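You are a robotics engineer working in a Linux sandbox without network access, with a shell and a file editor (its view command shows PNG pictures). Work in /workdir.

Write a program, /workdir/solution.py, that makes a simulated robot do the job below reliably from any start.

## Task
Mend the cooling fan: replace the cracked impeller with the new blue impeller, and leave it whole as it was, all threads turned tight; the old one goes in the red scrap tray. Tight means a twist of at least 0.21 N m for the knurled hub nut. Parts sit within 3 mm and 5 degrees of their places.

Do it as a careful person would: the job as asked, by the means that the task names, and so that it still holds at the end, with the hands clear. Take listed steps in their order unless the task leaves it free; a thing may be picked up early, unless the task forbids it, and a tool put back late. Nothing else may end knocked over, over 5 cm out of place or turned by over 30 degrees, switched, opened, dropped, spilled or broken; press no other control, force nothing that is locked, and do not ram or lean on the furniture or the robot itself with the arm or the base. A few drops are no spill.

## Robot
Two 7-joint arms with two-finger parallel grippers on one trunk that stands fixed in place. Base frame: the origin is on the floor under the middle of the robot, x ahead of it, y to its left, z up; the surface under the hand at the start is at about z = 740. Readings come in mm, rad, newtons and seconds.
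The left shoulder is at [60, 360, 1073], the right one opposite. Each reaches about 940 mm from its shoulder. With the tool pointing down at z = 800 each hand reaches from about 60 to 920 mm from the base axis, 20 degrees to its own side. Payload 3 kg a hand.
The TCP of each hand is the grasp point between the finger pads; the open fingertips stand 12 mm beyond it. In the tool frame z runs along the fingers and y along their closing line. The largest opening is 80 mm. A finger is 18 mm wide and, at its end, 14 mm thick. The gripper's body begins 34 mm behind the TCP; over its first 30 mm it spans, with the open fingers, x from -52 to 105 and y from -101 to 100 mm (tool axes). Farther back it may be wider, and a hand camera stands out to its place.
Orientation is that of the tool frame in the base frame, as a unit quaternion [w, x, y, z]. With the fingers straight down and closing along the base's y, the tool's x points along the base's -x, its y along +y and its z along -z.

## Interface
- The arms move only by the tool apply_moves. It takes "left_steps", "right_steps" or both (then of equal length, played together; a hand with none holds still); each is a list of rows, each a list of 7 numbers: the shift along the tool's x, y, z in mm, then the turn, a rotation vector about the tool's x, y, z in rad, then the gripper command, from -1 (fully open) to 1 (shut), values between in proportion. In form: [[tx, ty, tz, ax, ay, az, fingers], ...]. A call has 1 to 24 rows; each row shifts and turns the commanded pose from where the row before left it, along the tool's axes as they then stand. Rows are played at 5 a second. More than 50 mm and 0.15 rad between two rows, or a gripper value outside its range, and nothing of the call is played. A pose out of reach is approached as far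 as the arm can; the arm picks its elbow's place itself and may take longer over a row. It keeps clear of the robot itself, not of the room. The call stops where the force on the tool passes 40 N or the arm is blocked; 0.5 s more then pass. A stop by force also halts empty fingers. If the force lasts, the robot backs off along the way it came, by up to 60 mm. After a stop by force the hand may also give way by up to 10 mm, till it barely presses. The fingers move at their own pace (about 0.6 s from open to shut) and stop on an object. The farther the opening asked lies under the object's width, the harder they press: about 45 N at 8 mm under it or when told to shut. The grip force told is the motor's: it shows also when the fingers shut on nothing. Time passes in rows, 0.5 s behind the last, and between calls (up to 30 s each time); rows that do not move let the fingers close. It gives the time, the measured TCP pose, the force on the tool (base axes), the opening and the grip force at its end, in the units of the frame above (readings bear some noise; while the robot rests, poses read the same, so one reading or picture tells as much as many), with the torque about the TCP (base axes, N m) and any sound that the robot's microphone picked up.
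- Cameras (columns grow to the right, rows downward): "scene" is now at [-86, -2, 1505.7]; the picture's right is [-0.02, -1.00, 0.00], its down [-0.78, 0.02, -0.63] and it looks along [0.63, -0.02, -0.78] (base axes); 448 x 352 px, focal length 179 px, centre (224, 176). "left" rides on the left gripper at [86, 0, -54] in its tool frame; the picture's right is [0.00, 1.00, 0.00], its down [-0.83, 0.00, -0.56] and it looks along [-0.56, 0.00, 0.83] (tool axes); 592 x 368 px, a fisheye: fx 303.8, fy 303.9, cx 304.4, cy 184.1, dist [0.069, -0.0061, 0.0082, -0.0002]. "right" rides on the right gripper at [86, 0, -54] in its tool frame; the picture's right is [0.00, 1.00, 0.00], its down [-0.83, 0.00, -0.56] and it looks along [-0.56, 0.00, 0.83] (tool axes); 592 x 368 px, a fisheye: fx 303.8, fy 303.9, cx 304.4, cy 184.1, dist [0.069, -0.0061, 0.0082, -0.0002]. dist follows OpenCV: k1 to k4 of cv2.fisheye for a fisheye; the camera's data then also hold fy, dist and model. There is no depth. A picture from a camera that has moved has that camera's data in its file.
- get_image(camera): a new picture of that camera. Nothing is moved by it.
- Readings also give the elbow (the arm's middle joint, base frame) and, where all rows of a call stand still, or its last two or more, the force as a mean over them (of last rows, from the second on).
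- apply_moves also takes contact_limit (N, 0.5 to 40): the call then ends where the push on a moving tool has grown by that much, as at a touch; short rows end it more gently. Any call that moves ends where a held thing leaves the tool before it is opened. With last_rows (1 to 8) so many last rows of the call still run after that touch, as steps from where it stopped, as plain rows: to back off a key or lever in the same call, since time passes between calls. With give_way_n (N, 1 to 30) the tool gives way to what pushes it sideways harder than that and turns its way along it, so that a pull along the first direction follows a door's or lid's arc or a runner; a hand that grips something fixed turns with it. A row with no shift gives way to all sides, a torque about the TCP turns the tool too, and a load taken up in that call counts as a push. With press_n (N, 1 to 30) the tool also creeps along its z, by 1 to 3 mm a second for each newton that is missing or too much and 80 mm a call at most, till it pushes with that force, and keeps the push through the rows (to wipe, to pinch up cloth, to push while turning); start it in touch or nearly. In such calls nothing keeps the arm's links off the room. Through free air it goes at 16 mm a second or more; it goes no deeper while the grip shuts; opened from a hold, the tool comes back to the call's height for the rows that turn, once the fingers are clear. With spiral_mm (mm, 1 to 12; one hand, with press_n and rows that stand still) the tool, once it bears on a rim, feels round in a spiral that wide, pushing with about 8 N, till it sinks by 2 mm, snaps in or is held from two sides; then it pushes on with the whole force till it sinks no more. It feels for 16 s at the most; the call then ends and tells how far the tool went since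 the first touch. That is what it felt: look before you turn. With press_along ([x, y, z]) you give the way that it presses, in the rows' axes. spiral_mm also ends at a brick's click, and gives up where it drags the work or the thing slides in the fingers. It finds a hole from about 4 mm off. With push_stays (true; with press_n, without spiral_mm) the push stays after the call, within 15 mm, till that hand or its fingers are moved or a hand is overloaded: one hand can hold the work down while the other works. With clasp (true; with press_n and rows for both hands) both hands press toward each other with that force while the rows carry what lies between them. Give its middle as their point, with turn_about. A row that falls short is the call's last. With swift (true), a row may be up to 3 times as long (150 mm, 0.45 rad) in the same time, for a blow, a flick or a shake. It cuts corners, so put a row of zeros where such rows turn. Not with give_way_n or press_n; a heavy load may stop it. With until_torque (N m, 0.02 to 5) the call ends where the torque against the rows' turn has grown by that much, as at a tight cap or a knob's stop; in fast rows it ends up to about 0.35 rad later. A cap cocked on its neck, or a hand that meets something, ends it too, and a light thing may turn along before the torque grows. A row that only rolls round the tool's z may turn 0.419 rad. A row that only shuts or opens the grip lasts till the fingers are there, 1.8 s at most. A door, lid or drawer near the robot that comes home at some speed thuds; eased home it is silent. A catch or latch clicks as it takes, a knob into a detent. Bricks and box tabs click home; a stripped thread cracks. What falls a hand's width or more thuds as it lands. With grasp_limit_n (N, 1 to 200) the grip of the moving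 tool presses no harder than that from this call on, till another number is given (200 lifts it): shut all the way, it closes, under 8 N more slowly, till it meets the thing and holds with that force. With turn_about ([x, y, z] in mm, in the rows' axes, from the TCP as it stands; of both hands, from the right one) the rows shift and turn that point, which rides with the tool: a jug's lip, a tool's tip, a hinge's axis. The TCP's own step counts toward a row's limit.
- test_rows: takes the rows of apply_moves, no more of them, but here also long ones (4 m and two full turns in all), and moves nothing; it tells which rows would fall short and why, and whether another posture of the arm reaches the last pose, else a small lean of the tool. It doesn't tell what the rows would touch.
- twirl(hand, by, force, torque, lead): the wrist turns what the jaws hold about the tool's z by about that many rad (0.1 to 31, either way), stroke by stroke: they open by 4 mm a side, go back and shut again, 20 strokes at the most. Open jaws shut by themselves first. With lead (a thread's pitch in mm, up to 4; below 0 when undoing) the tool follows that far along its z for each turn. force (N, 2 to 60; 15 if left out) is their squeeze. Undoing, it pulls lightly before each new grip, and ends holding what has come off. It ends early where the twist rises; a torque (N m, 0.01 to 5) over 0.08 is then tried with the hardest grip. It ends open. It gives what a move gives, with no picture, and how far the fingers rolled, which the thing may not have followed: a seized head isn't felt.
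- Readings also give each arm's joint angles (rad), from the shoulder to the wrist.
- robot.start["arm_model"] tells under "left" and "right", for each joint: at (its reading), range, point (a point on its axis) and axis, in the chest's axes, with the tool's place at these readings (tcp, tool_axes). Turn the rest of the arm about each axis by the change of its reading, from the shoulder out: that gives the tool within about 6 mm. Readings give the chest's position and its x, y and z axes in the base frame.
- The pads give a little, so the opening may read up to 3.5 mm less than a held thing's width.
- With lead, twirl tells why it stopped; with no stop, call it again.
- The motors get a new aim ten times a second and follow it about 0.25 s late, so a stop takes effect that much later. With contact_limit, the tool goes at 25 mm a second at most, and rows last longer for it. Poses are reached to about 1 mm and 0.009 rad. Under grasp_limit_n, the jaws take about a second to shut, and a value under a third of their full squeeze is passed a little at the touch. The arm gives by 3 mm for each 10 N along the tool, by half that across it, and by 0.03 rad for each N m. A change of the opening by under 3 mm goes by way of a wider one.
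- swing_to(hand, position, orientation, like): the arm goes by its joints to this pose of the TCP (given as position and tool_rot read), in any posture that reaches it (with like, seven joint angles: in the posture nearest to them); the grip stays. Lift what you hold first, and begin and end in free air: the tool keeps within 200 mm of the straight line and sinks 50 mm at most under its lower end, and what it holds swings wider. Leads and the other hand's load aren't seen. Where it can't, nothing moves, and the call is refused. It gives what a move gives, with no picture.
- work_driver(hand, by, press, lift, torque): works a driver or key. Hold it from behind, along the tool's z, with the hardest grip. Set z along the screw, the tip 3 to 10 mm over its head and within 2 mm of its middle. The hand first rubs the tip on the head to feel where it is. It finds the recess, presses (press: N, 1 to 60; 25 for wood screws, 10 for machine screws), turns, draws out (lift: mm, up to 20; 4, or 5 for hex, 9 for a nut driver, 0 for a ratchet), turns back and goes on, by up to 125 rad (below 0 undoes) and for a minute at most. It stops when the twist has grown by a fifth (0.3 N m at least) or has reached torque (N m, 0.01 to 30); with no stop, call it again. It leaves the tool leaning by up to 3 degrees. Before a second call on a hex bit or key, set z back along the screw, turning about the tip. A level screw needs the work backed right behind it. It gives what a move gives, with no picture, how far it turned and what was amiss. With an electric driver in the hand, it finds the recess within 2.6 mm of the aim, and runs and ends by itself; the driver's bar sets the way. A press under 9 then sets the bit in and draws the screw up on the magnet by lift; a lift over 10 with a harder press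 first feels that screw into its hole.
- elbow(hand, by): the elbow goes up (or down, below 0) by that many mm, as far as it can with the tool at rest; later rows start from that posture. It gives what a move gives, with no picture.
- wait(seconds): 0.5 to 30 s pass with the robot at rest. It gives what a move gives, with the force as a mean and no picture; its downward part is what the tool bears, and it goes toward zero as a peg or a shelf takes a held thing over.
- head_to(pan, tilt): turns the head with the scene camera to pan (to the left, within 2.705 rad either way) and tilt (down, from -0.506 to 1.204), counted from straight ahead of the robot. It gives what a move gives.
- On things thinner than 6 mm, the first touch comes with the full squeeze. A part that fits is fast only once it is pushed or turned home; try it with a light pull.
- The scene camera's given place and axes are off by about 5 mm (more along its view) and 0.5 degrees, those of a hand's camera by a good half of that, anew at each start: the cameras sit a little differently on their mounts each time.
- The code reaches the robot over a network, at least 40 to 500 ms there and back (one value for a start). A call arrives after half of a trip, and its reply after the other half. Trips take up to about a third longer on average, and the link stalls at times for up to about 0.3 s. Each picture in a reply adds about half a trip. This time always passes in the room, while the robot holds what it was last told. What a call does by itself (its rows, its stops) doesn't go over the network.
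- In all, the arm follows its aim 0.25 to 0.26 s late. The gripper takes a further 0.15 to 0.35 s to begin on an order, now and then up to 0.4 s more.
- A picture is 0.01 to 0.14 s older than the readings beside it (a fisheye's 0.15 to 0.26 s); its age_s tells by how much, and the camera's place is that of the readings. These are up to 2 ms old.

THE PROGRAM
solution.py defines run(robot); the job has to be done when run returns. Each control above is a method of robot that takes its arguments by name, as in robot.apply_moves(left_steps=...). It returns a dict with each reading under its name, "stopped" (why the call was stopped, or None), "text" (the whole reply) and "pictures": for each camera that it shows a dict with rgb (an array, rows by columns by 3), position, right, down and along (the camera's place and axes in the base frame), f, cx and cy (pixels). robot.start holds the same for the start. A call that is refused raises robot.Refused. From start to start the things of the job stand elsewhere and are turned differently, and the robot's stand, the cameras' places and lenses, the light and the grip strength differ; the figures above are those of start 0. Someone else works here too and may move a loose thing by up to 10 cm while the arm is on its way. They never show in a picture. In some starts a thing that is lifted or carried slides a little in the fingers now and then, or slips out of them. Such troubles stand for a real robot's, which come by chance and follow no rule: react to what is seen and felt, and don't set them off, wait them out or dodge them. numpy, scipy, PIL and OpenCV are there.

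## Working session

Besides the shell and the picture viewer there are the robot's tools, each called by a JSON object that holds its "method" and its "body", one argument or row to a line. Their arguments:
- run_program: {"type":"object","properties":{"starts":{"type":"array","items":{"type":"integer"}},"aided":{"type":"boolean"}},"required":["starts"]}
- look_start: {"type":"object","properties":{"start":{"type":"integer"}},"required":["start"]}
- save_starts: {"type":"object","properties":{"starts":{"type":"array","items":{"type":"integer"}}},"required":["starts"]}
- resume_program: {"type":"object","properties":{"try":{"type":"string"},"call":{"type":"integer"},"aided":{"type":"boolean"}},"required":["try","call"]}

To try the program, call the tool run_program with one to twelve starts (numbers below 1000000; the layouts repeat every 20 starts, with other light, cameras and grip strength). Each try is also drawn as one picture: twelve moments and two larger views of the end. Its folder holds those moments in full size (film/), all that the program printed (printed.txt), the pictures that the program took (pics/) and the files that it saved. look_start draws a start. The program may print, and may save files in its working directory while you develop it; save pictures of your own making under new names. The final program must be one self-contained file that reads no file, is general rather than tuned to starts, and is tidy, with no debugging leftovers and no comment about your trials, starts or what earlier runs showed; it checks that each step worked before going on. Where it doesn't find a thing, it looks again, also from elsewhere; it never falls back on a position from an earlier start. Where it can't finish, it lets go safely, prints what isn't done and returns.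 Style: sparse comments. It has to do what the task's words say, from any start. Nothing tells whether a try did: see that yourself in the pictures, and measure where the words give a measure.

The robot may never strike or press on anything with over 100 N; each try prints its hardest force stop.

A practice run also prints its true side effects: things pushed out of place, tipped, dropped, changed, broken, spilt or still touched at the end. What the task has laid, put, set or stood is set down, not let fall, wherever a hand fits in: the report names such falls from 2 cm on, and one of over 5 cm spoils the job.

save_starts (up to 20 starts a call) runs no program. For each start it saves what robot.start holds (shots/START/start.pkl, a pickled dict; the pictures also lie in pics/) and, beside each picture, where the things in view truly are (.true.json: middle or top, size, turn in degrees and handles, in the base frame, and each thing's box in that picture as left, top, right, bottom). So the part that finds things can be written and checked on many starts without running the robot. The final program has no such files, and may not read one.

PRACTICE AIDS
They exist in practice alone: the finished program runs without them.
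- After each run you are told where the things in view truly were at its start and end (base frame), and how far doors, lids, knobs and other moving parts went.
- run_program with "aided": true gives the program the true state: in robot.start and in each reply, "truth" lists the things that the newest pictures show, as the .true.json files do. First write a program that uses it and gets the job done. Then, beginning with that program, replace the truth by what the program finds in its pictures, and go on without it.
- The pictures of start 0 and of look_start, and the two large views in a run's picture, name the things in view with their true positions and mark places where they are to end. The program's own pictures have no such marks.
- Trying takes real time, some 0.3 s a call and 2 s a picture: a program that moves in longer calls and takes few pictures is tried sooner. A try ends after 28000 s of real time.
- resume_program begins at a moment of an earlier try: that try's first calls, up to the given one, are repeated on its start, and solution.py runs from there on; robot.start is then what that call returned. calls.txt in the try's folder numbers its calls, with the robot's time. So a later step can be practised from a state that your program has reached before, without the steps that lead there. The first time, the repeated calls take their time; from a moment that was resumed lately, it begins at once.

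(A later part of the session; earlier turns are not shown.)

View /workdir/v/a.png

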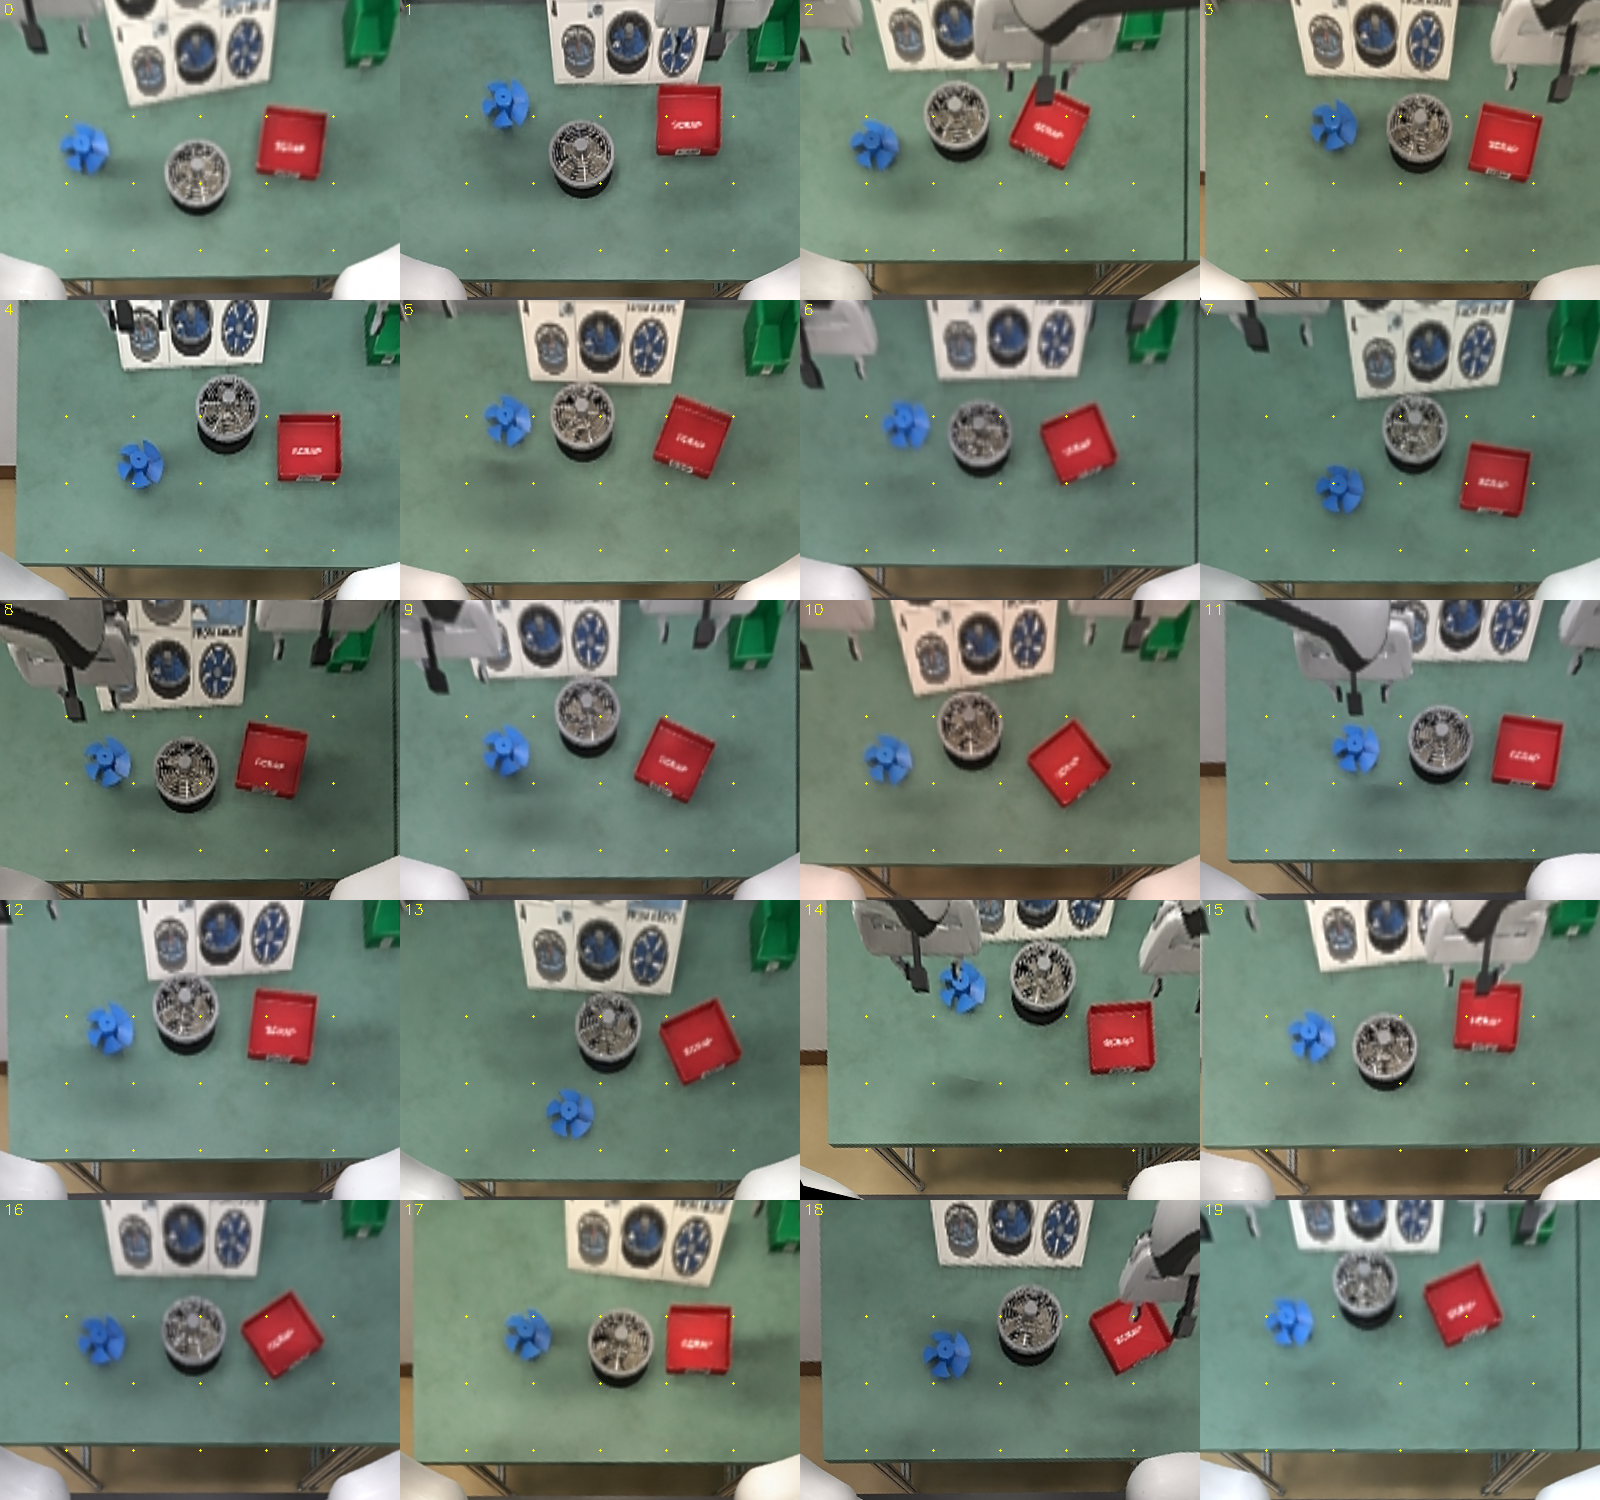

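```bash
cd /workdir; ls; cat base.py; cat cam.py; cat mk.sh; ls runs
```

```text
base.py
cam.py
e1.py
e10.py
e11.py
e12.py
e13.py
e14.py
e15.py
e2.py
e3.py
e4.py
e5.py
e6.py
e7.py
e8.py
e9.py
kin.py
mk.sh
mont.py
pics
runs
shots
solution.py
start0
t1.py
v
import numpy as np, cv2
from scipy.spatial.transform import Rotation as Rot
Z = np.array([0, 0, 1.0])
def quat_to_mat(q):
    return Rot.from_quat([q[1], q[2], q[3], q[0]]).as_matrix()
DOWN = np.diag([-1.0, 1.0, -1.0])
def Rz(a): return Rot.from_rotvec([0, 0, a]).as_matrix()
def down(yaw=0.0, pitch=0.0):
    return Rz(yaw) @ Rot.from_rotvec([0, pitch, 0]).as_matrix() @ DOWN
def wrap(a, period=2*np.pi): return (a + period/2) % period - period/2

class Arm:
    def __init__(s, robot, name):
        s.r = robot; s.n = name; s.g = -1.0; s.side = 1 if name == 'left' else -1
        s.note(robot.start); s.sync()
        if robot.start[name + '_grip_force'] > 5: s.g = 1.0
        else: s.g = 1 - s.width / 40
    def note(s, d):
        s.last = d
        s.p = np.array(d[s.n + '_position'], float); s.R = quat_to_mat(d[s.n + '_tool_rot'])
        s.width = d[s.n + '_grip_width']; s.f = np.array(d[s.n + '_wrist_force']); s.t = np.array(d[s.n + '_ft_torque'])
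        s.q = d[s.n + '_joint angles']
        return d
    def sync(s):
        s.cp = s.p.copy(); s.cR = s.R.copy()
        yaw = np.arctan2(-s.R[0, 1], s.R[1, 1])
        rough = np.arctan2(s.p[1] - 360 * s.side, s.p[0] - 60) + s.side * s.q[6]
        s.yaw = rough + wrap(yaw - rough); s.pitch = np.arcsin(s.R[2, 0])
    def rows(s, p, yaw, pitch, g, step=45.0, turn=0.14):
        n = max(1, int(np.ceil(max(np.linalg.norm(p - s.cp) / step, np.hypot(yaw - s.yaw, pitch - s.pitch) / turn))))
        out = []; Rc = s.cR
        for i in range(1, n + 1):
            Rn = down(s.yaw + (yaw - s.yaw) * i / n, s.pitch + (pitch - s.pitch) * i / n)
            out.append([*(Rc.T @ (p - s.cp) / n), *Rot.from_matrix(Rc.T @ Rn).as_rotvec(), g]); Rc = Rn
        return [[float(v) for v in r] for r in out]
    def play(s, rows, **k):
        for i in range(0, len(rows), 24):
            d = s.note(s.r.apply_moves(**{s.n + '_steps': rows[i:i + 24]}, **k))
            if d['stopped'] or 'out of reach' in d['text']: s.sync(); snd(d); break
        return d
    def go(s, p, yaw=None, pitch=None, g=None, step=45.0, turn=0.13, **k):
        if g is not None: s.g = g
        yaw = s.yaw if yaw is None else yaw; pitch = s.pitch if pitch is None else pitch
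        p = np.array(p, float)
        rows = s.rows(p, yaw, pitch, s.g, step, turn)
        s.cp, s.yaw, s.pitch, s.cR = p, yaw, pitch, down(yaw, pitch)
        return s.play(rows, **k)
    def grip(s, g, n=1, **k):
        s.g = g
        return s.play([[0, 0, 0, 0, 0, 0, g]] * n, **k)
    def pic(s):
        return s.r.get_image(camera=s.n)['pictures'][s.n]
    def show(s, tag=''):
        print(tag, s.n[0], 't', s.last['time'], 'p', s.p.round(1), 'e', (s.p - s.cp).round(1), 'yaw', round(np.degrees(s.yaw),1), 'q7', s.q[6], 'w', s.width, 'gf', s.last[s.n+'_grip_force'], 'F', s.f, 'T', s.t)
def truth(d):
    return {t['name']: t for t in d['truth']}
def pt(robot, cam='scene', names=('fan housing', 'finger guard', 'knurled hub nut', 'cracked impeller', 'blue impeller')):
    d = robot.get_image(camera=cam)
    print('     ', '; '.join(f"{t['name'].split()[-1] if 'imp' not in t['name'] else t['name'].split()[0]} {[int(v) for v in t['centre']]} {t['yaw']:.0f} t{t['tilt']}" for t in d['truth'] if 'centre' in t and t['name'] in names))
    return truth(d)
def snd(d):
    x = [l[:230] for l in d['text'].split('\n') if not l.startswith(('left_', 'right_', 'chest', 'head', 'time', 'left joints', 'right joints'))]
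    if x: print('   ##', x)
def settle(A, p, tol=0.4, n=4):
    p = np.array(p, float)
    for i in range(n):
        e = p - A.p
        if np.abs(e[:2]).max() < tol: break
        A.go(A.cp + e)
def roll(A, ang, per=0.4, dz=0.0, **k):
    n = int(np.ceil(abs(ang) / per))
    d = A.play([[0, 0, dz / n, 0, 0, ang / n, A.g]] * n, **k)
    A.sync()
    return d
import numpy as np, cv2, json
def load(f):
    c=json.load(open(f[:-4]+'.json'))
    c={k:(np.array(v) if isinstance(v,list) else v) for k,v in c.items()}
    c['rgb']=cv2.imread(f)[:,:,::-1].copy()
    return c
def project(c,P):
    d=np.asarray(P,float)-c['position']
    x,y,z=d@c['right'],d@c['down'],d@c['along']
    if c.get('model')=='fisheye':
        r=np.hypot(x,y)+1e-9; t=np.arctan2(r,z); k=c['dist']
        s=t*(1+k[0]*t**2+k[1]*t**4+k[2]*t**6+k[3]*t**8)/r
        return np.stack([c['cx']+c['f']*x*s,c['cy']+c['fy']*y*s],-1)
    return np.stack([c['cx']+c['f']*x/z,c['cy']+c['f']*y/z],-1)
def ortho(c,xy,z,half=110,res=0.25):
    g=np.arange(-half,half+1e-6,res)
    X,Y=np.meshgrid(g,g,indexing='ij')
    P=np.stack([xy[0]-X,xy[1]-Y,np.full_like(X,z)],-1)
    uv=project(c,P).astype(np.float32)
    return cv2.remap(c['rgb'],uv[...,0],uv[...,1],cv2.INTER_CUBIC)
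def side(c,xy,half=110,z0=735,z1=835,res=0.25):
    v=np.array([xy[0],xy[1]])-c['position'][:2]; v/=np.linalg.norm(v); u=np.array([v[1],-v[0]])
    g=np.arange(-half,half+1e-6,res); Z,G=np.meshgrid(np.arange(z1,z0,-res),g,indexing='ij')
    P=np.stack([xy[0]+G*u[0],xy[1]+G*u[1],Z],-1)
    uv=project(c,P).astype(np.float32)
    return cv2.remap(c['rgb'],uv[...,0],uv[...,1],cv2.INTER_CUBIC)
#!/bin/bash
cat base.py $1 > solution.py
002_start0
003_start0
004_start0
005_start0
006_start0
007_start0
008_start0
009_start0
010_start0
011_start0
012_start0
013_start0
014_start0
015_start0
016_start0
017_start0
018_start0
019_start0
```

```bash
cd /workdir; for f in e9.py e10.py e11.py e12.py e13.py e14.py e15.py; do echo "#### $f"; cat $f; done; cat kin.py; cat mont.py
```

```text
#### e9.py
def run(robot):
    L = Arm(robot, 'left'); R = Arm(robot, 'right'); R.g = 1; R.show()
    fan = np.array([476, -5, 0.])
    R.go(R.p + 30 * Z, 0, 0); R.show()
    R.go([400, -170, 860]); R.go([400, -170, 770])
    d = R.go([400, -170, 745], contact_limit=3, step=3); R.show(); R.pic()
    R.grip(0); R.go([400, -170, 850]); R.pic()
    R.go(fan + 850 * Z, g=-0.6); R.show(); R.pic()
    R.go(fan + 805 * Z); d = R.go(fan + 770 * Z, contact_limit=3, step=3); R.show('touch')
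    R.go(R.p + 3 * Z); R.grip(1); R.show(); R.pic()
    for i in range(5):
        d = R.go(R.cp + 2 * Z); R.show('up'); snd(d)
    pt(robot)
    d = R.go(R.cp + 60 * Z, step=10); R.show('up'); snd(d); pt(robot); R.pic()
#### e10.py
def run(robot):
    L = Arm(robot, 'left'); R = Arm(robot, 'right'); R.g = 1; R.show()
    fan = np.array([476, -6, 0.])
    R.go([592, -272, 860]); R.go([592, -272, 800])
    d = R.go([592, -272, 760], contact_limit=3, step=3); R.show(); R.pic()
    R.grip(-0.7); R.go([592, -272, 880]); R.pic(); pt(robot)
    R.go([450, -400, 950])
    L.go([591, 336, 850], 0, 0, g=-0.8); L.pic()
    L.go(fan + 900 * Z); L.pic()
    L.go(fan + 850 * Z); L.pic()
    L.go(fan + [-30, 0, 830]); L.pic()
    L.go(fan + [50, 0, 850], 0, 0.6); L.pic()
    L.go(fan + 900 * Z, 0, 0);
    L.go([591, 336, 850]); L.go([591, 336, 790]); L.go([591, 336, 760], contact_limit=3, step=3); L.show('touch')
    L.go(L.p + 2 * Z); L.grip(1); L.show(); L.pic(); pt(robot)
    L.go([591, 336, 860]); L.pic(); L.show()
    L.go(fan + 860 * Z); L.pic(); L.show(); pt(robot)
#### e11.py
def run(robot):
    L = Arm(robot, 'left'); R = Arm(robot, 'right'); L.g = 1; L.show()
    fan = np.array([476, -6, 0.])
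    for off in ([3, 0, 0], [0, 2, 0], [-1.2, 0, 0], [0, 0, 0]):
        L.go(fan + off + 840 * Z, 0, 0); settle(L, fan + off + 840 * Z); L.show(str(off))
        d = L.go(L.cp - 20 * Z, contact_limit=3, step=2); L.show('down'); snd(d); pt(robot)
        if off != [0, 0, 0]: L.go(L.cp + (840 - L.p[2]) * Z, step=5)
    d = L.go(L.cp - 40 * Z, contact_limit=5, step=3); L.show('down'); snd(d); pt(robot); L.pic()
    L.grip(-0.7); L.go(L.cp + 60 * Z); L.pic(); T = pt(robot)
    fan = np.array([*T['fan housing']['centre'][:2], 0])
    L.go([420, 300, 950])
    R.go([400, -170, 850], 0, 0, g=0); R.go([400, -170, 770]); settle(R, [400, -170, 770])
    R.go([400, -170, 745], contact_limit=3, step=2); R.show('table')
    R.go(R.p + 2 * Z); R.grip(1); R.show(); R.pic()
    R.go([400, -170, 840]); R.go(fan + 840 * Z); R.pic(); R.go(fan + 822 * Z); settle(R, fan + 822 * Z); R.show(); R.pic(); pt(robot)
    d = R.go(R.cp - 20 * Z, contact_limit=3, step=2); R.show('down'); snd(d); pt(robot); R.pic()
#### e12.py
def run(robot):
    L = Arm(robot, 'left'); R = Arm(robot, 'right'); R.g = 1; R.show()
    d = R.play([[0, 0, 0, 0, 0, 0, 1]] * 2, press_n=4, spiral_mm=3); R.sync(); R.show('spiral'); snd(d); pt(robot); R.pic()
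    d = R.note(robot.twirl(hand='right', by=6, force=15, lead=1.25, torque=0.3)); R.sync(); R.show(); snd(d); pt(robot); R.pic()
    for i in range(4):
        d = R.note(robot.twirl(hand='right', by=31, force=15, lead=1.25, torque=0.3)); R.sync(); R.show(); snd(d); pt(robot); R.pic()
        if d['stopped']: break
#### e13.py
def run(robot):
    L = Arm(robot, 'left'); R = Arm(robot, 'right'); R.g = 1; R.show()
    c = R.p.copy(); c[2] = 805
    R.grip(0.0); R.go(c, np.radians(215), 0, turn=0.14); R.show()
    for i in range(11):
        R.grip(1, grasp_limit_n=25); R.sync()
        d = roll(R, 1.5 * np.pi, per=0.3, press_n=6, until_torque=0.12, give_way_n=2); R.show('turn'); pt(robot)
        c[:2] = R.p[:2]
        if d['stopped']: break
        R.grip(0.0); R.sync(); roll(R, -1.5 * np.pi); R.go(c, np.radians(215), 0); R.show('back')
#### e14.py
def run(robot):
    L = Arm(robot, 'left'); R = Arm(robot, 'right'); R.g = 1; R.show()
    R.grip(1, grasp_limit_n=200)
    for i in range(22):
        d = R.play([[0, 0, 0, 0, 0, 0.025, 1]] * 2 + [[0, 0, 0, 0, 0, 0, 1]] * 4, press_n=20); R.sync(); R.show('turn'); snd(d)
        if i % 3 == 0: pt(robot, names=('fan housing', 'knurled hub nut'))
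        if i == 0: print(d['text'])
#### e15.py
def run(robot):
    L = Arm(robot, 'left'); R = Arm(robot, 'right')
    R.grip(0); R.go(R.p + 80 * Z); R.go([450, -400, 950], 0, 0)
    fan = np.array([481, -8, 0.]); g = np.array([417, 209, 0.])
    L.go(g + 860 * Z, 0, 0, g=-0.3); L.pic(); L.go(g + 800 * Z); settle(L, g + 800 * Z)
    L.go(g + 760 * Z, contact_limit=3, step=3); L.show('touch')
    L.go(L.p + 3 * Z); L.grip(1); L.show(); L.pic(); pt(robot)
    L.go(g + 860 * Z); L.pic(); L.go(fan + 860 * Z); L.pic()
    for off in ([5, 0, 0], [0, 3, 0], [-2, 0, 0], [0, 0, 0]):
        L.go(fan + off + 845 * Z, 0, 0); settle(L, fan + off + 845 * Z); L.show(str(off))
        d = L.go(L.cp - 30 * Z, contact_limit=4, step=2); L.show('down'); T = pt(robot, names=('fan housing', 'finger guard'))
        fan[:2] = T['fan housing']['centre'][:2]
        if off != [0, 0, 0]: L.go(L.cp + (845 - L.p[2]) * Z, step=5); snd(L.last)
    for i in range(9):
        d = L.go(L.cp - 1.2 * Z); L.show('push'); snd(d)
    pt(robot, names=('fan housing', 'finger guard')); L.pic()
import numpy as np, pickle
from scipy.spatial.transform import Rotation as Rot
from scipy.optimize import least_squares
from base import down
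st=pickle.load(open('shots/0/start.pkl','rb'))
def fk(hand,q,full=False):
    m=st['arm_model'][hand]
    R=np.eye(3); t=np.zeros(3); pts=[]
    for a,p,w,qq in zip(m['at'],m['point'],m['axis'],q):
        p=np.array(p); w=np.array(w); w=w/np.linalg.norm(w)
        pts.append(R@p+t+[0,0,1073])
        Ri=Rot.from_rotvec(w*(qq-a)).as_matrix()
        t=t+R@(p-Ri@p); R=R@Ri
    P=R@np.array(m['tcp'])+t+[0,0,1073]; A=R@np.array(m['tool_axes']).T
    return (P,A,pts) if full else (P,A)
def ik(hand,P,A,q0,w=0.02):
    rg=np.array(st['arm_model'][hand]['range']); mid=rg.mean(1); half=(rg[:,1]-rg[:,0])/2
    def f(q):
        p,a=fk(hand,q)
        return np.r_[(p-P)/10,Rot.from_matrix(A.T@a).as_rotvec()*30,w*((q-mid)/half)**3*10]
    s=least_squares(f,np.clip(q0,rg[:,0]+1e-3,rg[:,1]-1e-3),bounds=(rg[:,0],rg[:,1]))
    return s.x,np.linalg.norm(s.fun[:6]),np.minimum(s.x-rg[:,0],rg[:,1]-s.x)
if __name__=='__main__':
    np.set_printoptions(precision=2,suppress=True,linewidth=150)
    for fan in [(480,0),(600,-120),(600,120),(760,-120),(760,100)]:
        print(fan)
        for ph in (-70,-90,-110,-130,-150,-180,-210):
            phi=np.radians(ph); u=np.array([np.cos(phi),np.sin(phi),0])
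            q=np.array(st['arm_model']['right']['at'])
            for s in np.linspace(0.2,1,5):
                q,e,m=ik('right',np.array([*fan,756+200*(1-s)])+90*u,down(phi*min(1,s*2),np.radians(45)*max(0,2*s-1)),q)
            print('  ',ph,q,round(e,2),round(m.min(),2),m.argmin()+1)
import sys, cv2, numpy as np
def mont(files, out, cols=2, scale=1.0, labels=None):
    ims=[cv2.imread(f) if isinstance(f,str) else f for f in files]
    ims=[cv2.resize(i,None,fx=scale,fy=scale,interpolation=cv2.INTER_CUBIC if scale>1 else cv2.INTER_AREA) for i in ims]
    h=max(i.shape[0] for i in ims); w=max(i.shape[1] for i in ims)
    rows=(len(ims)+cols-1)//cols
    M=np.zeros((rows*h,cols*w,3),np.uint8)
    for k,i in enumerate(ims):
        r,c=divmod(k,cols); M[r*h:r*h+i.shape[0],c*w:c*w+i.shape[1]]=i
        if labels: cv2.putText(M,str(labels[k]),(c*w+3,r*h+14),0,0.5,(0,255,255),1)
    cv2.imwrite(out,M)
if __name__=='__main__':
    mont(sys.argv[4:],sys.argv[1],int(sys.argv[2]),float(sys.argv[3]),[f.split('/')[-1] for f in sys.argv[4:]])
```

```bash
cd /workdir; for f in e5.py e6.py e7.py e8.py; do echo "#### $f"; cat $f; done; for r in runs/*; do echo $r $(ls $r/pics | grep png | wc -l); done; cat runs/019_start0/printed.txt | head -40; cat shots/3/pics/000_scene.true.json; cat shots/3/pics/000_left.json
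```

```text
#### e5.py
def run(robot):
    L = Arm(robot, 'left'); R = Arm(robot, 'right')
    R.go([450, -130, 950], down(0), g=-1)
    L.go([450, 160, 900], down(-np.pi/2, -0.97)); L.show(); L.pic(); R.show()
    R.grip(1); R.show(); L.pic()
    R.go([450, -130, 950], down(np.pi/2)); R.show(); L.pic()
    R.grip(-1); R.show(); L.pic()
    L.go([450, 100, 900], down(-np.pi/2, -0.97)); L.show(); L.pic()
    R.go([450, -130, 950], down(0)); R.show(); L.pic()
#### e6.py
def run(robot):
    L = Arm(robot, 'left'); R = Arm(robot, 'right')
    T = truth(robot.start)
    fan = np.array(T['fan housing']['centre'])
    phi = np.radians(-95); u = np.array([np.cos(phi), np.sin(phi), 0]); c = np.array([fan[0], fan[1], 0])
    Z = np.array([0, 0, 1.0])
    H = down(phi, np.radians(48))
    R.go(c + 220 * u + 950 * Z, down(phi, 0.3), g=1); R.show()
    R.go(c + 130 * u + 800 * Z, H); R.show()
    L.go([fan[0], fan[1] + 60, 950], down(phi), g=-0.3); L.show()
    L.go([fan[0], fan[1], 900], down(phi), g=-0.3); L.show()
    L.go([fan[0], fan[1], 824], down(phi), step=20); L.show()
    L.grip(1); L.show()
    d = R.go(c + 104 * u + 760 * Z, H, contact_limit=4); R.show(); snd(d)
    d = R.go(c + 98 * u + 757 * Z, H, contact_limit=4); R.show(); snd(d)
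    d = R.go(c + 84 * u + 756 * Z, H, contact_limit=4, step=2); R.show(); snd(d); print('r', (R.p - c) @ u); L.note(d); L.show()
    R.pic(); pt(robot); print(d['right_joint angles'], d['left_joint angles'])
    for i in range(10):
        d = L.go([fan[0], fan[1], 826 + 2 * i], down(phi)); L.show('up'); snd(d); R.note(d); R.show('      ')
    pt(robot); R.pic()
#### e7.py
def run(robot):
    L = Arm(robot, 'left'); R = Arm(robot, 'right')
    fan = np.array([479, 5.5, 0]); Z = np.array([0, 0, 1.0])
    R.go(R.p + [0, -70, 70]); R.go([450, -300, 950], down(0), g=-1)
    L.go([479, 3, 880]); L.go([420, 210, 880], down(0)); L.pic()
    L.go([420, 210, 790]); 
    d = L.go([420, 210, 765], contact_limit=3, step=3); L.show(); snd(d); pt(robot)
    L.grip(-0.3); L.go([420, 210, 900]); pt(robot)
    L.go([400, 380, 950])
    R.go(fan + 900 * Z, down(0)); R.pic()
    R.go(fan + [55, 0, 850], down(0, 0.6)); R.pic()
    R.go(fan + 840 * Z, down(0)); R.pic()
    R.go(fan + [-40, 0, 830], down(0)); R.pic()
    R.go(fan + 840 * Z, down(0), g=0)
    R.go(fan + 802 * Z, down(0), step=10); R.show(); R.pic()
    R.grip(1); R.show(); R.pic()
    d = R.note(robot.twirl(hand='right', by=-3, force=40, lead=-1.25)); R.show(); snd(d); pt(robot)
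    d = R.note(robot.twirl(hand='right', by=-6, force=20, lead=-1.25)); R.show(); snd(d); pt(robot)
#### e8.py
def run(robot):
    L = Arm(robot, 'left'); R = Arm(robot, 'right'); R.g = 0
    Z = np.array([0, 0, 1.0])
    d = R.note(robot.twirl(hand='right', by=-30, force=20, lead=-1.25)); R.show(); snd(d); T = pt(robot)
    if R.width > 33:
        d = R.note(robot.twirl(hand='right', by=-30, force=20, lead=-1.25)); R.show(); snd(d); T = pt(robot)
    print(d['text'])
    R.pic()
    R.g = 1
    R.go(R.p + 30 * Z, step=10); R.show(); pt(robot); R.pic()
runs/002_start0 17
runs/003_start0 13
runs/004_start0 17
runs/005_start0 15
runs/006_start0 9
runs/007_start0 7
runs/008_start0 7
runs/009_start0 12
runs/010_start0 6
runs/011_start0 9
runs/012_start0 8
runs/013_start0 14
runs/014_start0 15
runs/015_start0 11
runs/016_start0 4
runs/017_start0 9
runs/018_start0 9
runs/019_start0 12
   ## ['stops so far: 1, the hardest at 40 N', "stopped in row 11 (left hand): the force on the tool changed by as much as was asked; the commanded pose now lies on the row's line, as far along as the tool got"]
touch l t 572.6 p [416.1 209.3 773.8] e [0. 0. 0.] yaw -0.1 q7 0.442 w 52.0 gf 0.0 F [-0.2 -0.7 -0.2] T [ 0.02  0.01 -0.01]
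 l t 575.4 p [416.1 209.3 776.8] e [0. 0. 0.] yaw -0.1 q7 0.442 w 35.0 gf 45.1 F [ 0.1 -0.6 -0.1] T [ 0.02 -0.01  0.02]
      housing [481, -8, 770] -90 t0; blue [481, -8, 772] 19 t0; nut [481, -8, 795] 42 t0; guard [417, 209, 759] -13 t0; cracked [593, -272, 760] -89 t0
[5, 0, 0] l t 584.9 p [485.6  -8.3 845.2] e [ 0.1 -0.1  1.6] yaw 0.0 q7 0.787 w 35.0 gf 45.2 F [ 0.9  0.7 -0.4] T [-0.01  0.    0.  ]
   ## ['stops so far: 1, the hardest at 40 N', "stopped in row 10 (left hand): the force on the tool changed by as much as was asked; the commanded pose now lies on the row's line, as far along as the tool got"]
down l t 587.7 p [485.9  -8.1 829.1] e [0. 0. 0.] yaw -0.1 q7 0.791 w 35.0 gf 45.3 F [-0.5  0.1  0.5] T [-0.06  0.02  0.03]
      housing [481, -8, 770] -90 t0; guard [486, -8, 811] -13 t2
   ## ['stops so far: 1, the hardest at 40 N']
[0, 3, 0] l t 593.3 p [480.7  -4.7 845.2] e [-0.7 -0.2 -0.5] yaw 0.0 q7 0.789 w 34.6 gf 43.1 F [-0.9  0.  -0.7] T [ 0.04  0.01 -0.01]
   ## ['stops so far: 1, the hardest at 40 N', "stopped in row 7 (left hand): the force on the tool changed by as much as was asked; the commanded pose now lies on the row's line, as far along as the tool got"]
down l t 595.4 p [481.1  -4.9 837.5] e [0. 0. 0.] yaw -0.2 q7 0.791 w 34.6 gf 42.3 F [ 0.4 -0.4  1.2] T [-0.12 -0.05 -0.03]
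      housing [481, -8, 770] -90 t0; guard [482, -5, 813] -10 t0
   ## ['stops so far: 1, the hardest at 40 N']
[-2, 0, 0] l t 601.4 p [479.5  -7.4 845.1] e [-0.1  0.7 -1. ] yaw 0.0 q7 0.81 w 34.6 gf 42.3 F [ 0.6  0.8 -0.8] T [-0.02 -0.01  0.02]
   ## ['heard: snap', 'stops so far: 1, the hardest at 40 N', "stopped in row 9 (left hand): the force on the tool changed by as much as was asked; the commanded pose now lies on the row's line, as far along as the tool got"]
down l t 603.9 p [480.1  -8.1 832.2] e [0. 0. 0.] yaw 0.3 q7 0.808 w 34.6 gf 42.8 F [ 0.6  0.3 -2.7] T [-0.05 -0.02  0.  ]
      housing [481, -8, 770] -90 t0; guard [481, -8, 808] -9 t0
   ## ['stops so far: 1, the hardest at 40 N']
[0, 0, 0] l t 610.3 p [481.3  -8.6 845.1] e [ 0.1 -0.4  1.5] yaw 0.0 q7 0.808 w 34.6 gf 43.0 F [ 0.1  0.7 -6.7] T [-0.02  0.    0.  ]
   ## ['stops so far: 1, the hardest at 40 N', "stopped in row 8 (left hand): the force on the tool changed by as much as was asked; the commanded pose now lies on the row's line, as far along as the tool got"]
down l t 612.7 p [481.7  -7.9 832.4] e [0. 0. 0.] yaw 0.2 q7 0.812 w 34.6 gf 42.6 F [-0.3  0.6 -5.8] T [0.   0.08 0.02]
      housing [483, -8, 770] -90 t0; guard [483, -8, 808] -9 t0
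push l t 613.9 p [481.   -7.7 832.6] e [-0.7  0.2  1.4] yaw 0.2 q7 0.813 w 34.6 gf 43.0 F [ 0.2  1.1 -1.8] T [0.01 0.04 0.1 ]
   ## ['stops so far: 1, the hardest at 40 N']
push l t 614.9 p [480.8  -7.7 832.6] e [-0.9  0.2  2.6] yaw 0.2 q7 0.813 w 34.6 gf 42.9 F [-1.   0.4  1.1] T [0.04 0.02 0.06]
   ## ['stops so far: 1, the hardest at 40 N']
push l t 615.8 p [480.8  -7.7 832.6] e [-0.9  0.2  3.8] yaw 0.2 q7 0.813 w 34.6 gf 43.2 F [-1.8  1.7  2.4] T [-0.1   0.04  0.02]
   ## ['stops so far: 1, the hardest at 40 N']
push l t 616.7 p [480.8  -7.7 832.6] e [-0.9  0.2  5. ] yaw 0.2 q7 0.813 w 34.6 gf 43.1 F [-0.5  0.9  4.6] T [-0.03  0.09 -0.07]
   ## ['stops so far: 1, the hardest at 40 N']
push l t 617.6 p [480.8  -7.7 832.6] e [-0.9  0.2  6.2] yaw 0.2 q7 0.813 w 34.6 gf 42.9 F [-2.9  2.7  9.8] T [-0.04  0.08  0.03]
   ## ['stops so far: 1, the hardest at 40 N']
push l t 618.6 p [480.8  -7.7 832.6] e [-0.9  0.2  7.4] yaw 0.2 q7 0.813 w 34.6 gf 42.4 F [-2.9  3.8 11.5] T [0.08 0.07 0.08]
   ## ['stops so far: 1, the hardest at 40 N']
push l t 619.5 p [481.3  -8.  832.6] e [-0.4 -0.1  8.6] yaw 0.2 q7 0.813 w 34.6 gf 42.2 F [-5.7  3.8 14. ] T [ 0.05 -0.03  0.03]
   ## ['stops so far: 1, the hardest at 40 N']
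push l t 620.4 p [481.3  -8.  832.5] e [-0.4 -0.1  9.7] yaw 0.2 q7 0.813 w 34.6 gf 42.9 F [-5.5  5.3 15.6] T [0.   0.07 0.05]
   ## ['stops so far: 1, the hardest at 40 N']
push l t 621.3 p [481.3  -8.  832.5] e [-0.4 -0.1 10.9] yaw 0.2 q7 0.813 w 34.6 gf 42.7 F [-5.7  6.1 18.6] T [0.02 0.12 0.  ]
{"time_s": 0.0, "things": [{"name": "fan housing", "centre": [615.0, -60.0, 770.0], "size": [172.0, 172.0, 59.0], "yaw": -78.0, "tilt": 0, "foot_top_z": [740.0, 799.0], "box": [189, 165, 227, 200]}, {"name": "blue impeller", "centre": [659.0, 188.0, 756.0], "size": [137.0, 137.0, 32.0], "yaw": 98.0, "tilt": 0, "foot_top_z": [740.0, 772.0], "box": [137, 171, 168, 195]}, {"name": "knurled hub nut", "centre": [615.0, -60.0, 795.0], "size": [28.0, 28.0, 14.0], "yaw": -78.0, "tilt": 0, "foot_top_z": [788.0, 802.0]}, {"name": "finger guard", "centre": [615.0, -60.0, 808.0], "size": [181.0, 181.0, 37.0], "yaw": -78.0, "tilt": 0, "foot_top_z": [789.0, 826.0], "box": [187, 163, 228, 194]}, {"name": "cracked impeller", "centre": [615.0, -60.0, 772.0], "size": [137.0, 137.0, 32.0], "yaw": -78.0, "tilt": 0, "foot_top_z": [756.0, 788.0], "box": [192, 171, 223, 190]}, {"name": "red scrap tray", "top": [609.0, -312.0, 744.0], "size": [174.0, 174.0], "yaw": -103.0}, {"name": "red scrap tray", "centre": [609.0, -312.0, 754.0], "size": [180.0, 180.0, 28.0], "yaw": -103.0, "tilt": 0, "foot_top_z": [740.0, 768.0], "box": [243, 162, 285, 196]}, {"name": "leaflet", "centre": [909.0, 58.0, 873.0], "size": [420.0, 193.0, 265.0], "yaw": -91.0, "tilt": 0, "foot_top_z": [740.0, 1005.0], "box": [133, 94, 221, 163]}]}{"position": [568.2, 157.1, 1092.1], "right": [-0.0005, 1.0, -0.0011], "down": [0.8254, 0.001, 0.5646], "along": [0.5646, -0.0006, -0.8254], "f": 303.8, "cx": 304.4, "cy": 184.1, "fy": 303.9,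 "dist": [0.069, -0.0061, 0.0082, -0.0002], "model": "fisheye", "age_s": 0.258}
```

```bash
cd /workdir; ls runs/01[3-9]_start0/pics | grep png | tr '\n' ' '; python3 mont.py v/m1.png 3 0.9 $(ls runs/014_start0/pics/*left.png runs/014_start0/pics/*right.png | head -12)
```

```text
107_right.png 111_right.png 115_right.png 116_scene.png 119_left.png 121_left.png 123_left.png 125_left.png 127_left.png 135_left.png 136_scene.png 138_left.png 140_left.png 141_scene.png 143_scene.png 148_scene.png 153_scene.png 161_scene.png 168_scene.png 170_scene.png 171_left.png 174_left.png 175_scene.png 186_right.png 189_right.png 196_right.png 197_scene.png 199_scene.png 200_right.png 204_right.png 207_scene.png 208_right.png 211_scene.png 212_right.png 215_scene.png 216_right.png 219_scene.png 220_right.png 223_scene.png 224_right.png 213_scene.png 218_scene.png 223_scene.png 228_scene.png 213_scene.png 220_scene.png 226_scene.png 232_scene.png 238_scene.png 244_scene.png 250_scene.png 256_scene.png 262_scene.png 267_scene.png 270_scene.png 274_scene.png 278_scene.png 282_scene.png 286_scene.png 290_scene.png 294_scene.png 298_scene.png 301_scene.png 306_left.png 315_left.png 316_scene.png 318_left.png 320_left.png 326_scene.png 333_scene.png 341_scene.png 349_scene.png 359_scene.png 360_left.png 
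```

```bash
cd /workdir; python3 mont.py v/m1.png 3 1.0 runs/014_start0/pics/{119,121,123,125,127,135,138,140}_left.png runs/015_start0/pics/{171,174}_left.png runs/015_start0/pics/{189,196}_right.png; python3 mont.py v/m2.png 3 1.0 runs/015_start0/pics/{200,204,208}_right.png runs/019_start0/pics/{306,315,318,320,360}_left.png runs/014_start0/pics/{107,111,115}_right.png
```

```text
[ WARN:0@0.025] global loadsave.cpp:275 findDecoder imread_('runs/014_start0/pics/119_left.png'): can't open/read file: check file path/integrity
[ WARN:0@0.025] global loadsave.cpp:275 findDecoder imread_('runs/014_start0/pics/121_left.png'): can't open/read file: check file path/integrity
[ WARN:0@0.025] global loadsave.cpp:275 findDecoder imread_('runs/014_start0/pics/123_left.png'): can't open/read file: check file path/integrity
[ WARN:0@0.025] global loadsave.cpp:275 findDecoder imread_('runs/014_start0/pics/125_left.png'): can't open/read file: check file path/integrity
[ WARN:0@0.025] global loadsave.cpp:275 findDecoder imread_('runs/014_start0/pics/127_left.png'): can't open/read file: check file path/integrity
[ WARN:0@0.025] global loadsave.cpp:275 findDecoder imread_('runs/014_start0/pics/135_left.png'): can't open/read file: check file path/integrity
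[ WARN:0@0.025] global loadsave.cpp:275 findDecoder imread_('runs/014_start0/pics/138_left.png'): can't open/read file: check file path/integrity
[ WARN:0@0.025] global loadsave.cpp:275 findDecoder imread_('runs/014_start0/pics/140_left.png'): can't open/read file: check file path/integrity
[ WARN:0@0.025] global loadsave.cpp:275 findDecoder imread_('runs/015_start0/pics/171_left.png'): can't open/read file: check file path/integrity
[ WARN:0@0.025] global loadsave.cpp:275 findDecoder imread_('runs/015_start0/pics/174_left.png'): can't open/read file: check file path/integrity
[ WARN:0@0.025] global loadsave.cpp:275 findDecoder imread_('runs/015_start0/pics/189_right.png'): can't open/read file: check file path/integrity
[ WARN:0@0.025] global loadsave.cpp:275 findDecoder imread_('runs/015_start0/pics/196_right.png'): can't open/read file: check file path/integrity
Traceback (most recent call last):
  File "/workdir/mont.py", line 13, in <module>
    mont(sys.argv[4:],sys.argv[1],int(sys.argv[2]),float(sys.argv[3]),[f.split('/')[-1] for f in sys.argv[4:]])
    ~~~~^^^^^^^^^^^^^^^^^^^^^^^^^^^^^^^^^^^^^^^^^^^^^^^^^^^^^^^^^^^^^^^^^^^^^^^^^^^^^^^^^^^^^^^^^^^^^^^^^^^^^^^
  File "/workdir/mont.py", line 4, in mont
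    ims=[cv2.resize(i,None,fx=scale,fy=scale,interpolation=cv2.INTER_CUBIC if scale>1 else cv2.INTER_AREA) for i in ims]
         ~~~~~~~~~~^^^^^^^^^^^^^^^^^^^^^^^^^^^^^^^^^^^^^^^^^^^^^^^^^^^^^^^^^^^^^^^^^^^^^^^^^^^^^^^^^^^^^^^
cv2.error: OpenCV(4.12.0) /io/opencv/modules/imgproc/src/resize.cpp:4208: error: (-215:Assertion failed) !ssize.empty() in function 'resize'

[ WARN:0@0.011] global loadsave.cpp:275 findDecoder imread_('runs/015_start0/pics/200_right.png'): can't open/read file: check file path/integrity
[ WARN:0@0.090] global loadsave.cpp:275 findDecoder imread_('runs/014_start0/pics/107_right.png'): can't open/read file: check file path/integrity
[ WARN:0@0.090] global loadsave.cpp:275 findDecoder imread_('runs/014_start0/pics/111_right.png'): can't open/read file: check file path/integrity
[ WARN:0@0.090] global loadsave.cpp:275 findDecoder imread_('runs/014_start0/pics/115_right.png'): can't open/read file: check file path/integrity
Traceback (most recent call last):
  File "/workdir/mont.py", line 13, in <module>
    mont(sys.argv[4:],sys.argv[1],int(sys.argv[2]),float(sys.argv[3]),[f.split('/')[-1] for f in sys.argv[4:]])
    ~~~~^^^^^^^^^^^^^^^^^^^^^^^^^^^^^^^^^^^^^^^^^^^^^^^^^^^^^^^^^^^^^^^^^^^^^^^^^^^^^^^^^^^^^^^^^^^^^^^^^^^^^^^
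  File "/workdir/mont.py", line 4, in mont
    ims=[cv2.resize(i,None,fx=scale,fy=scale,interpolation=cv2.INTER_CUBIC if scale>1 else cv2.INTER_AREA) for i in ims]
         ~~~~~~~~~~^^^^^^^^^^^^^^^^^^^^^^^^^^^^^^^^^^^^^^^^^^^^^^^^^^^^^^^^^^^^^^^^^^^^^^^^^^^^^^^^^^^^^^^
cv2.error: OpenCV(4.12.0) /io/opencv/modules/imgproc/src/resize.cpp:4208: error: (-215:Assertion failed) !ssize.empty() in function 'resize'
```

View /workdir/v/m1.png

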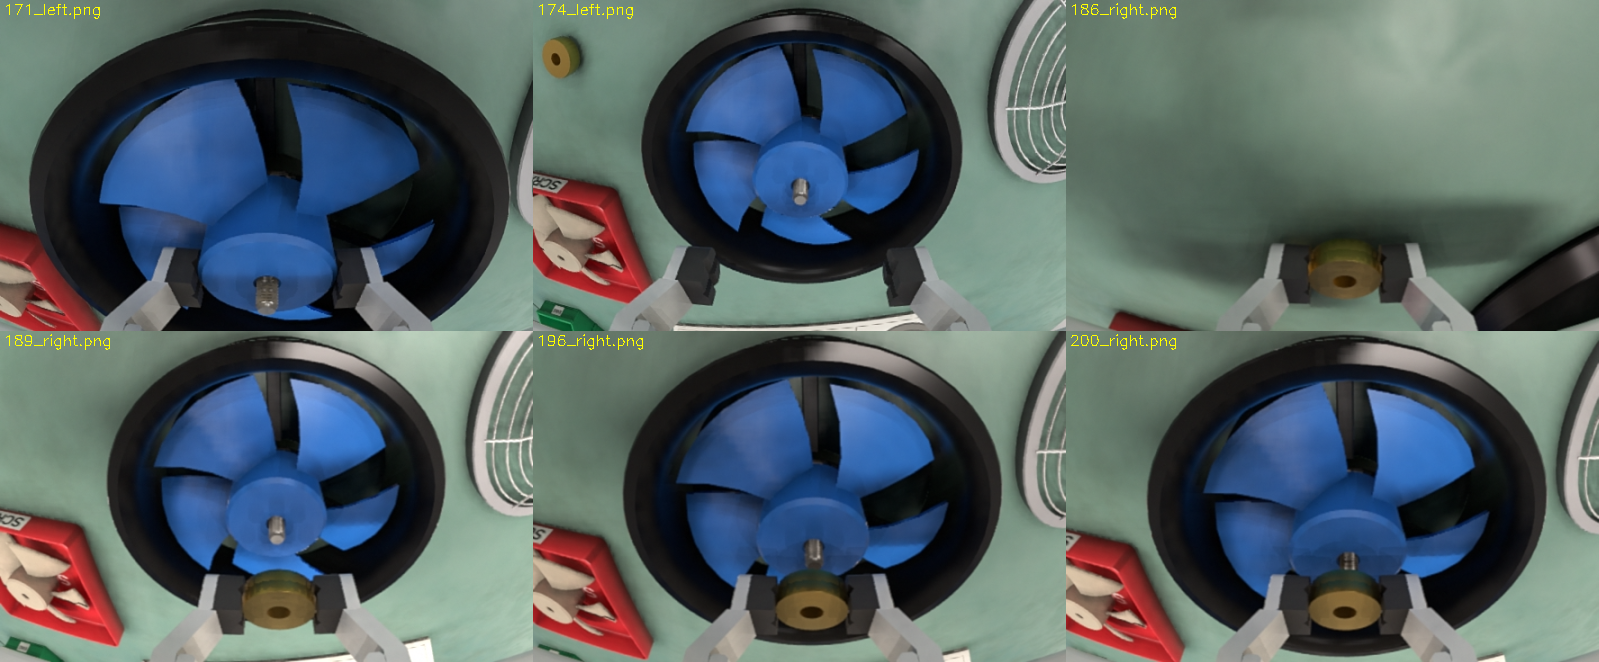

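View /workdir/v/m2.png

```text
The path /workdir/v/m2.png does not exist. Please provide a valid path.
```

```bash
cd /workdir; for r in 013 014 015 019; do echo $r $(ls runs/${r}_start0/pics | grep -E '(left|right).png'); done; f(){ for n in "$@"; do ls runs/*/pics/${n}.png | head -1; done; }; python3 mont.py v/m1.png 3 0.9 $(f 119_left 121_left 123_left 125_left 127_left 135_left 138_left 140_left 107_right 111_right 115_right) runs/019_start0/pics/{306,315,318,320}_left.png
```

```text
013 107_right.png 111_right.png 115_right.png 119_left.png 121_left.png 123_left.png 125_left.png 127_left.png 135_left.png 138_left.png 140_left.png
014 171_left.png 174_left.png 186_right.png 189_right.png 196_right.png 200_right.png
015 204_right.png 208_right.png 212_right.png 216_right.png 220_right.png 224_right.png
019 306_left.png 315_left.png 318_left.png 320_left.png 360_left.png
```

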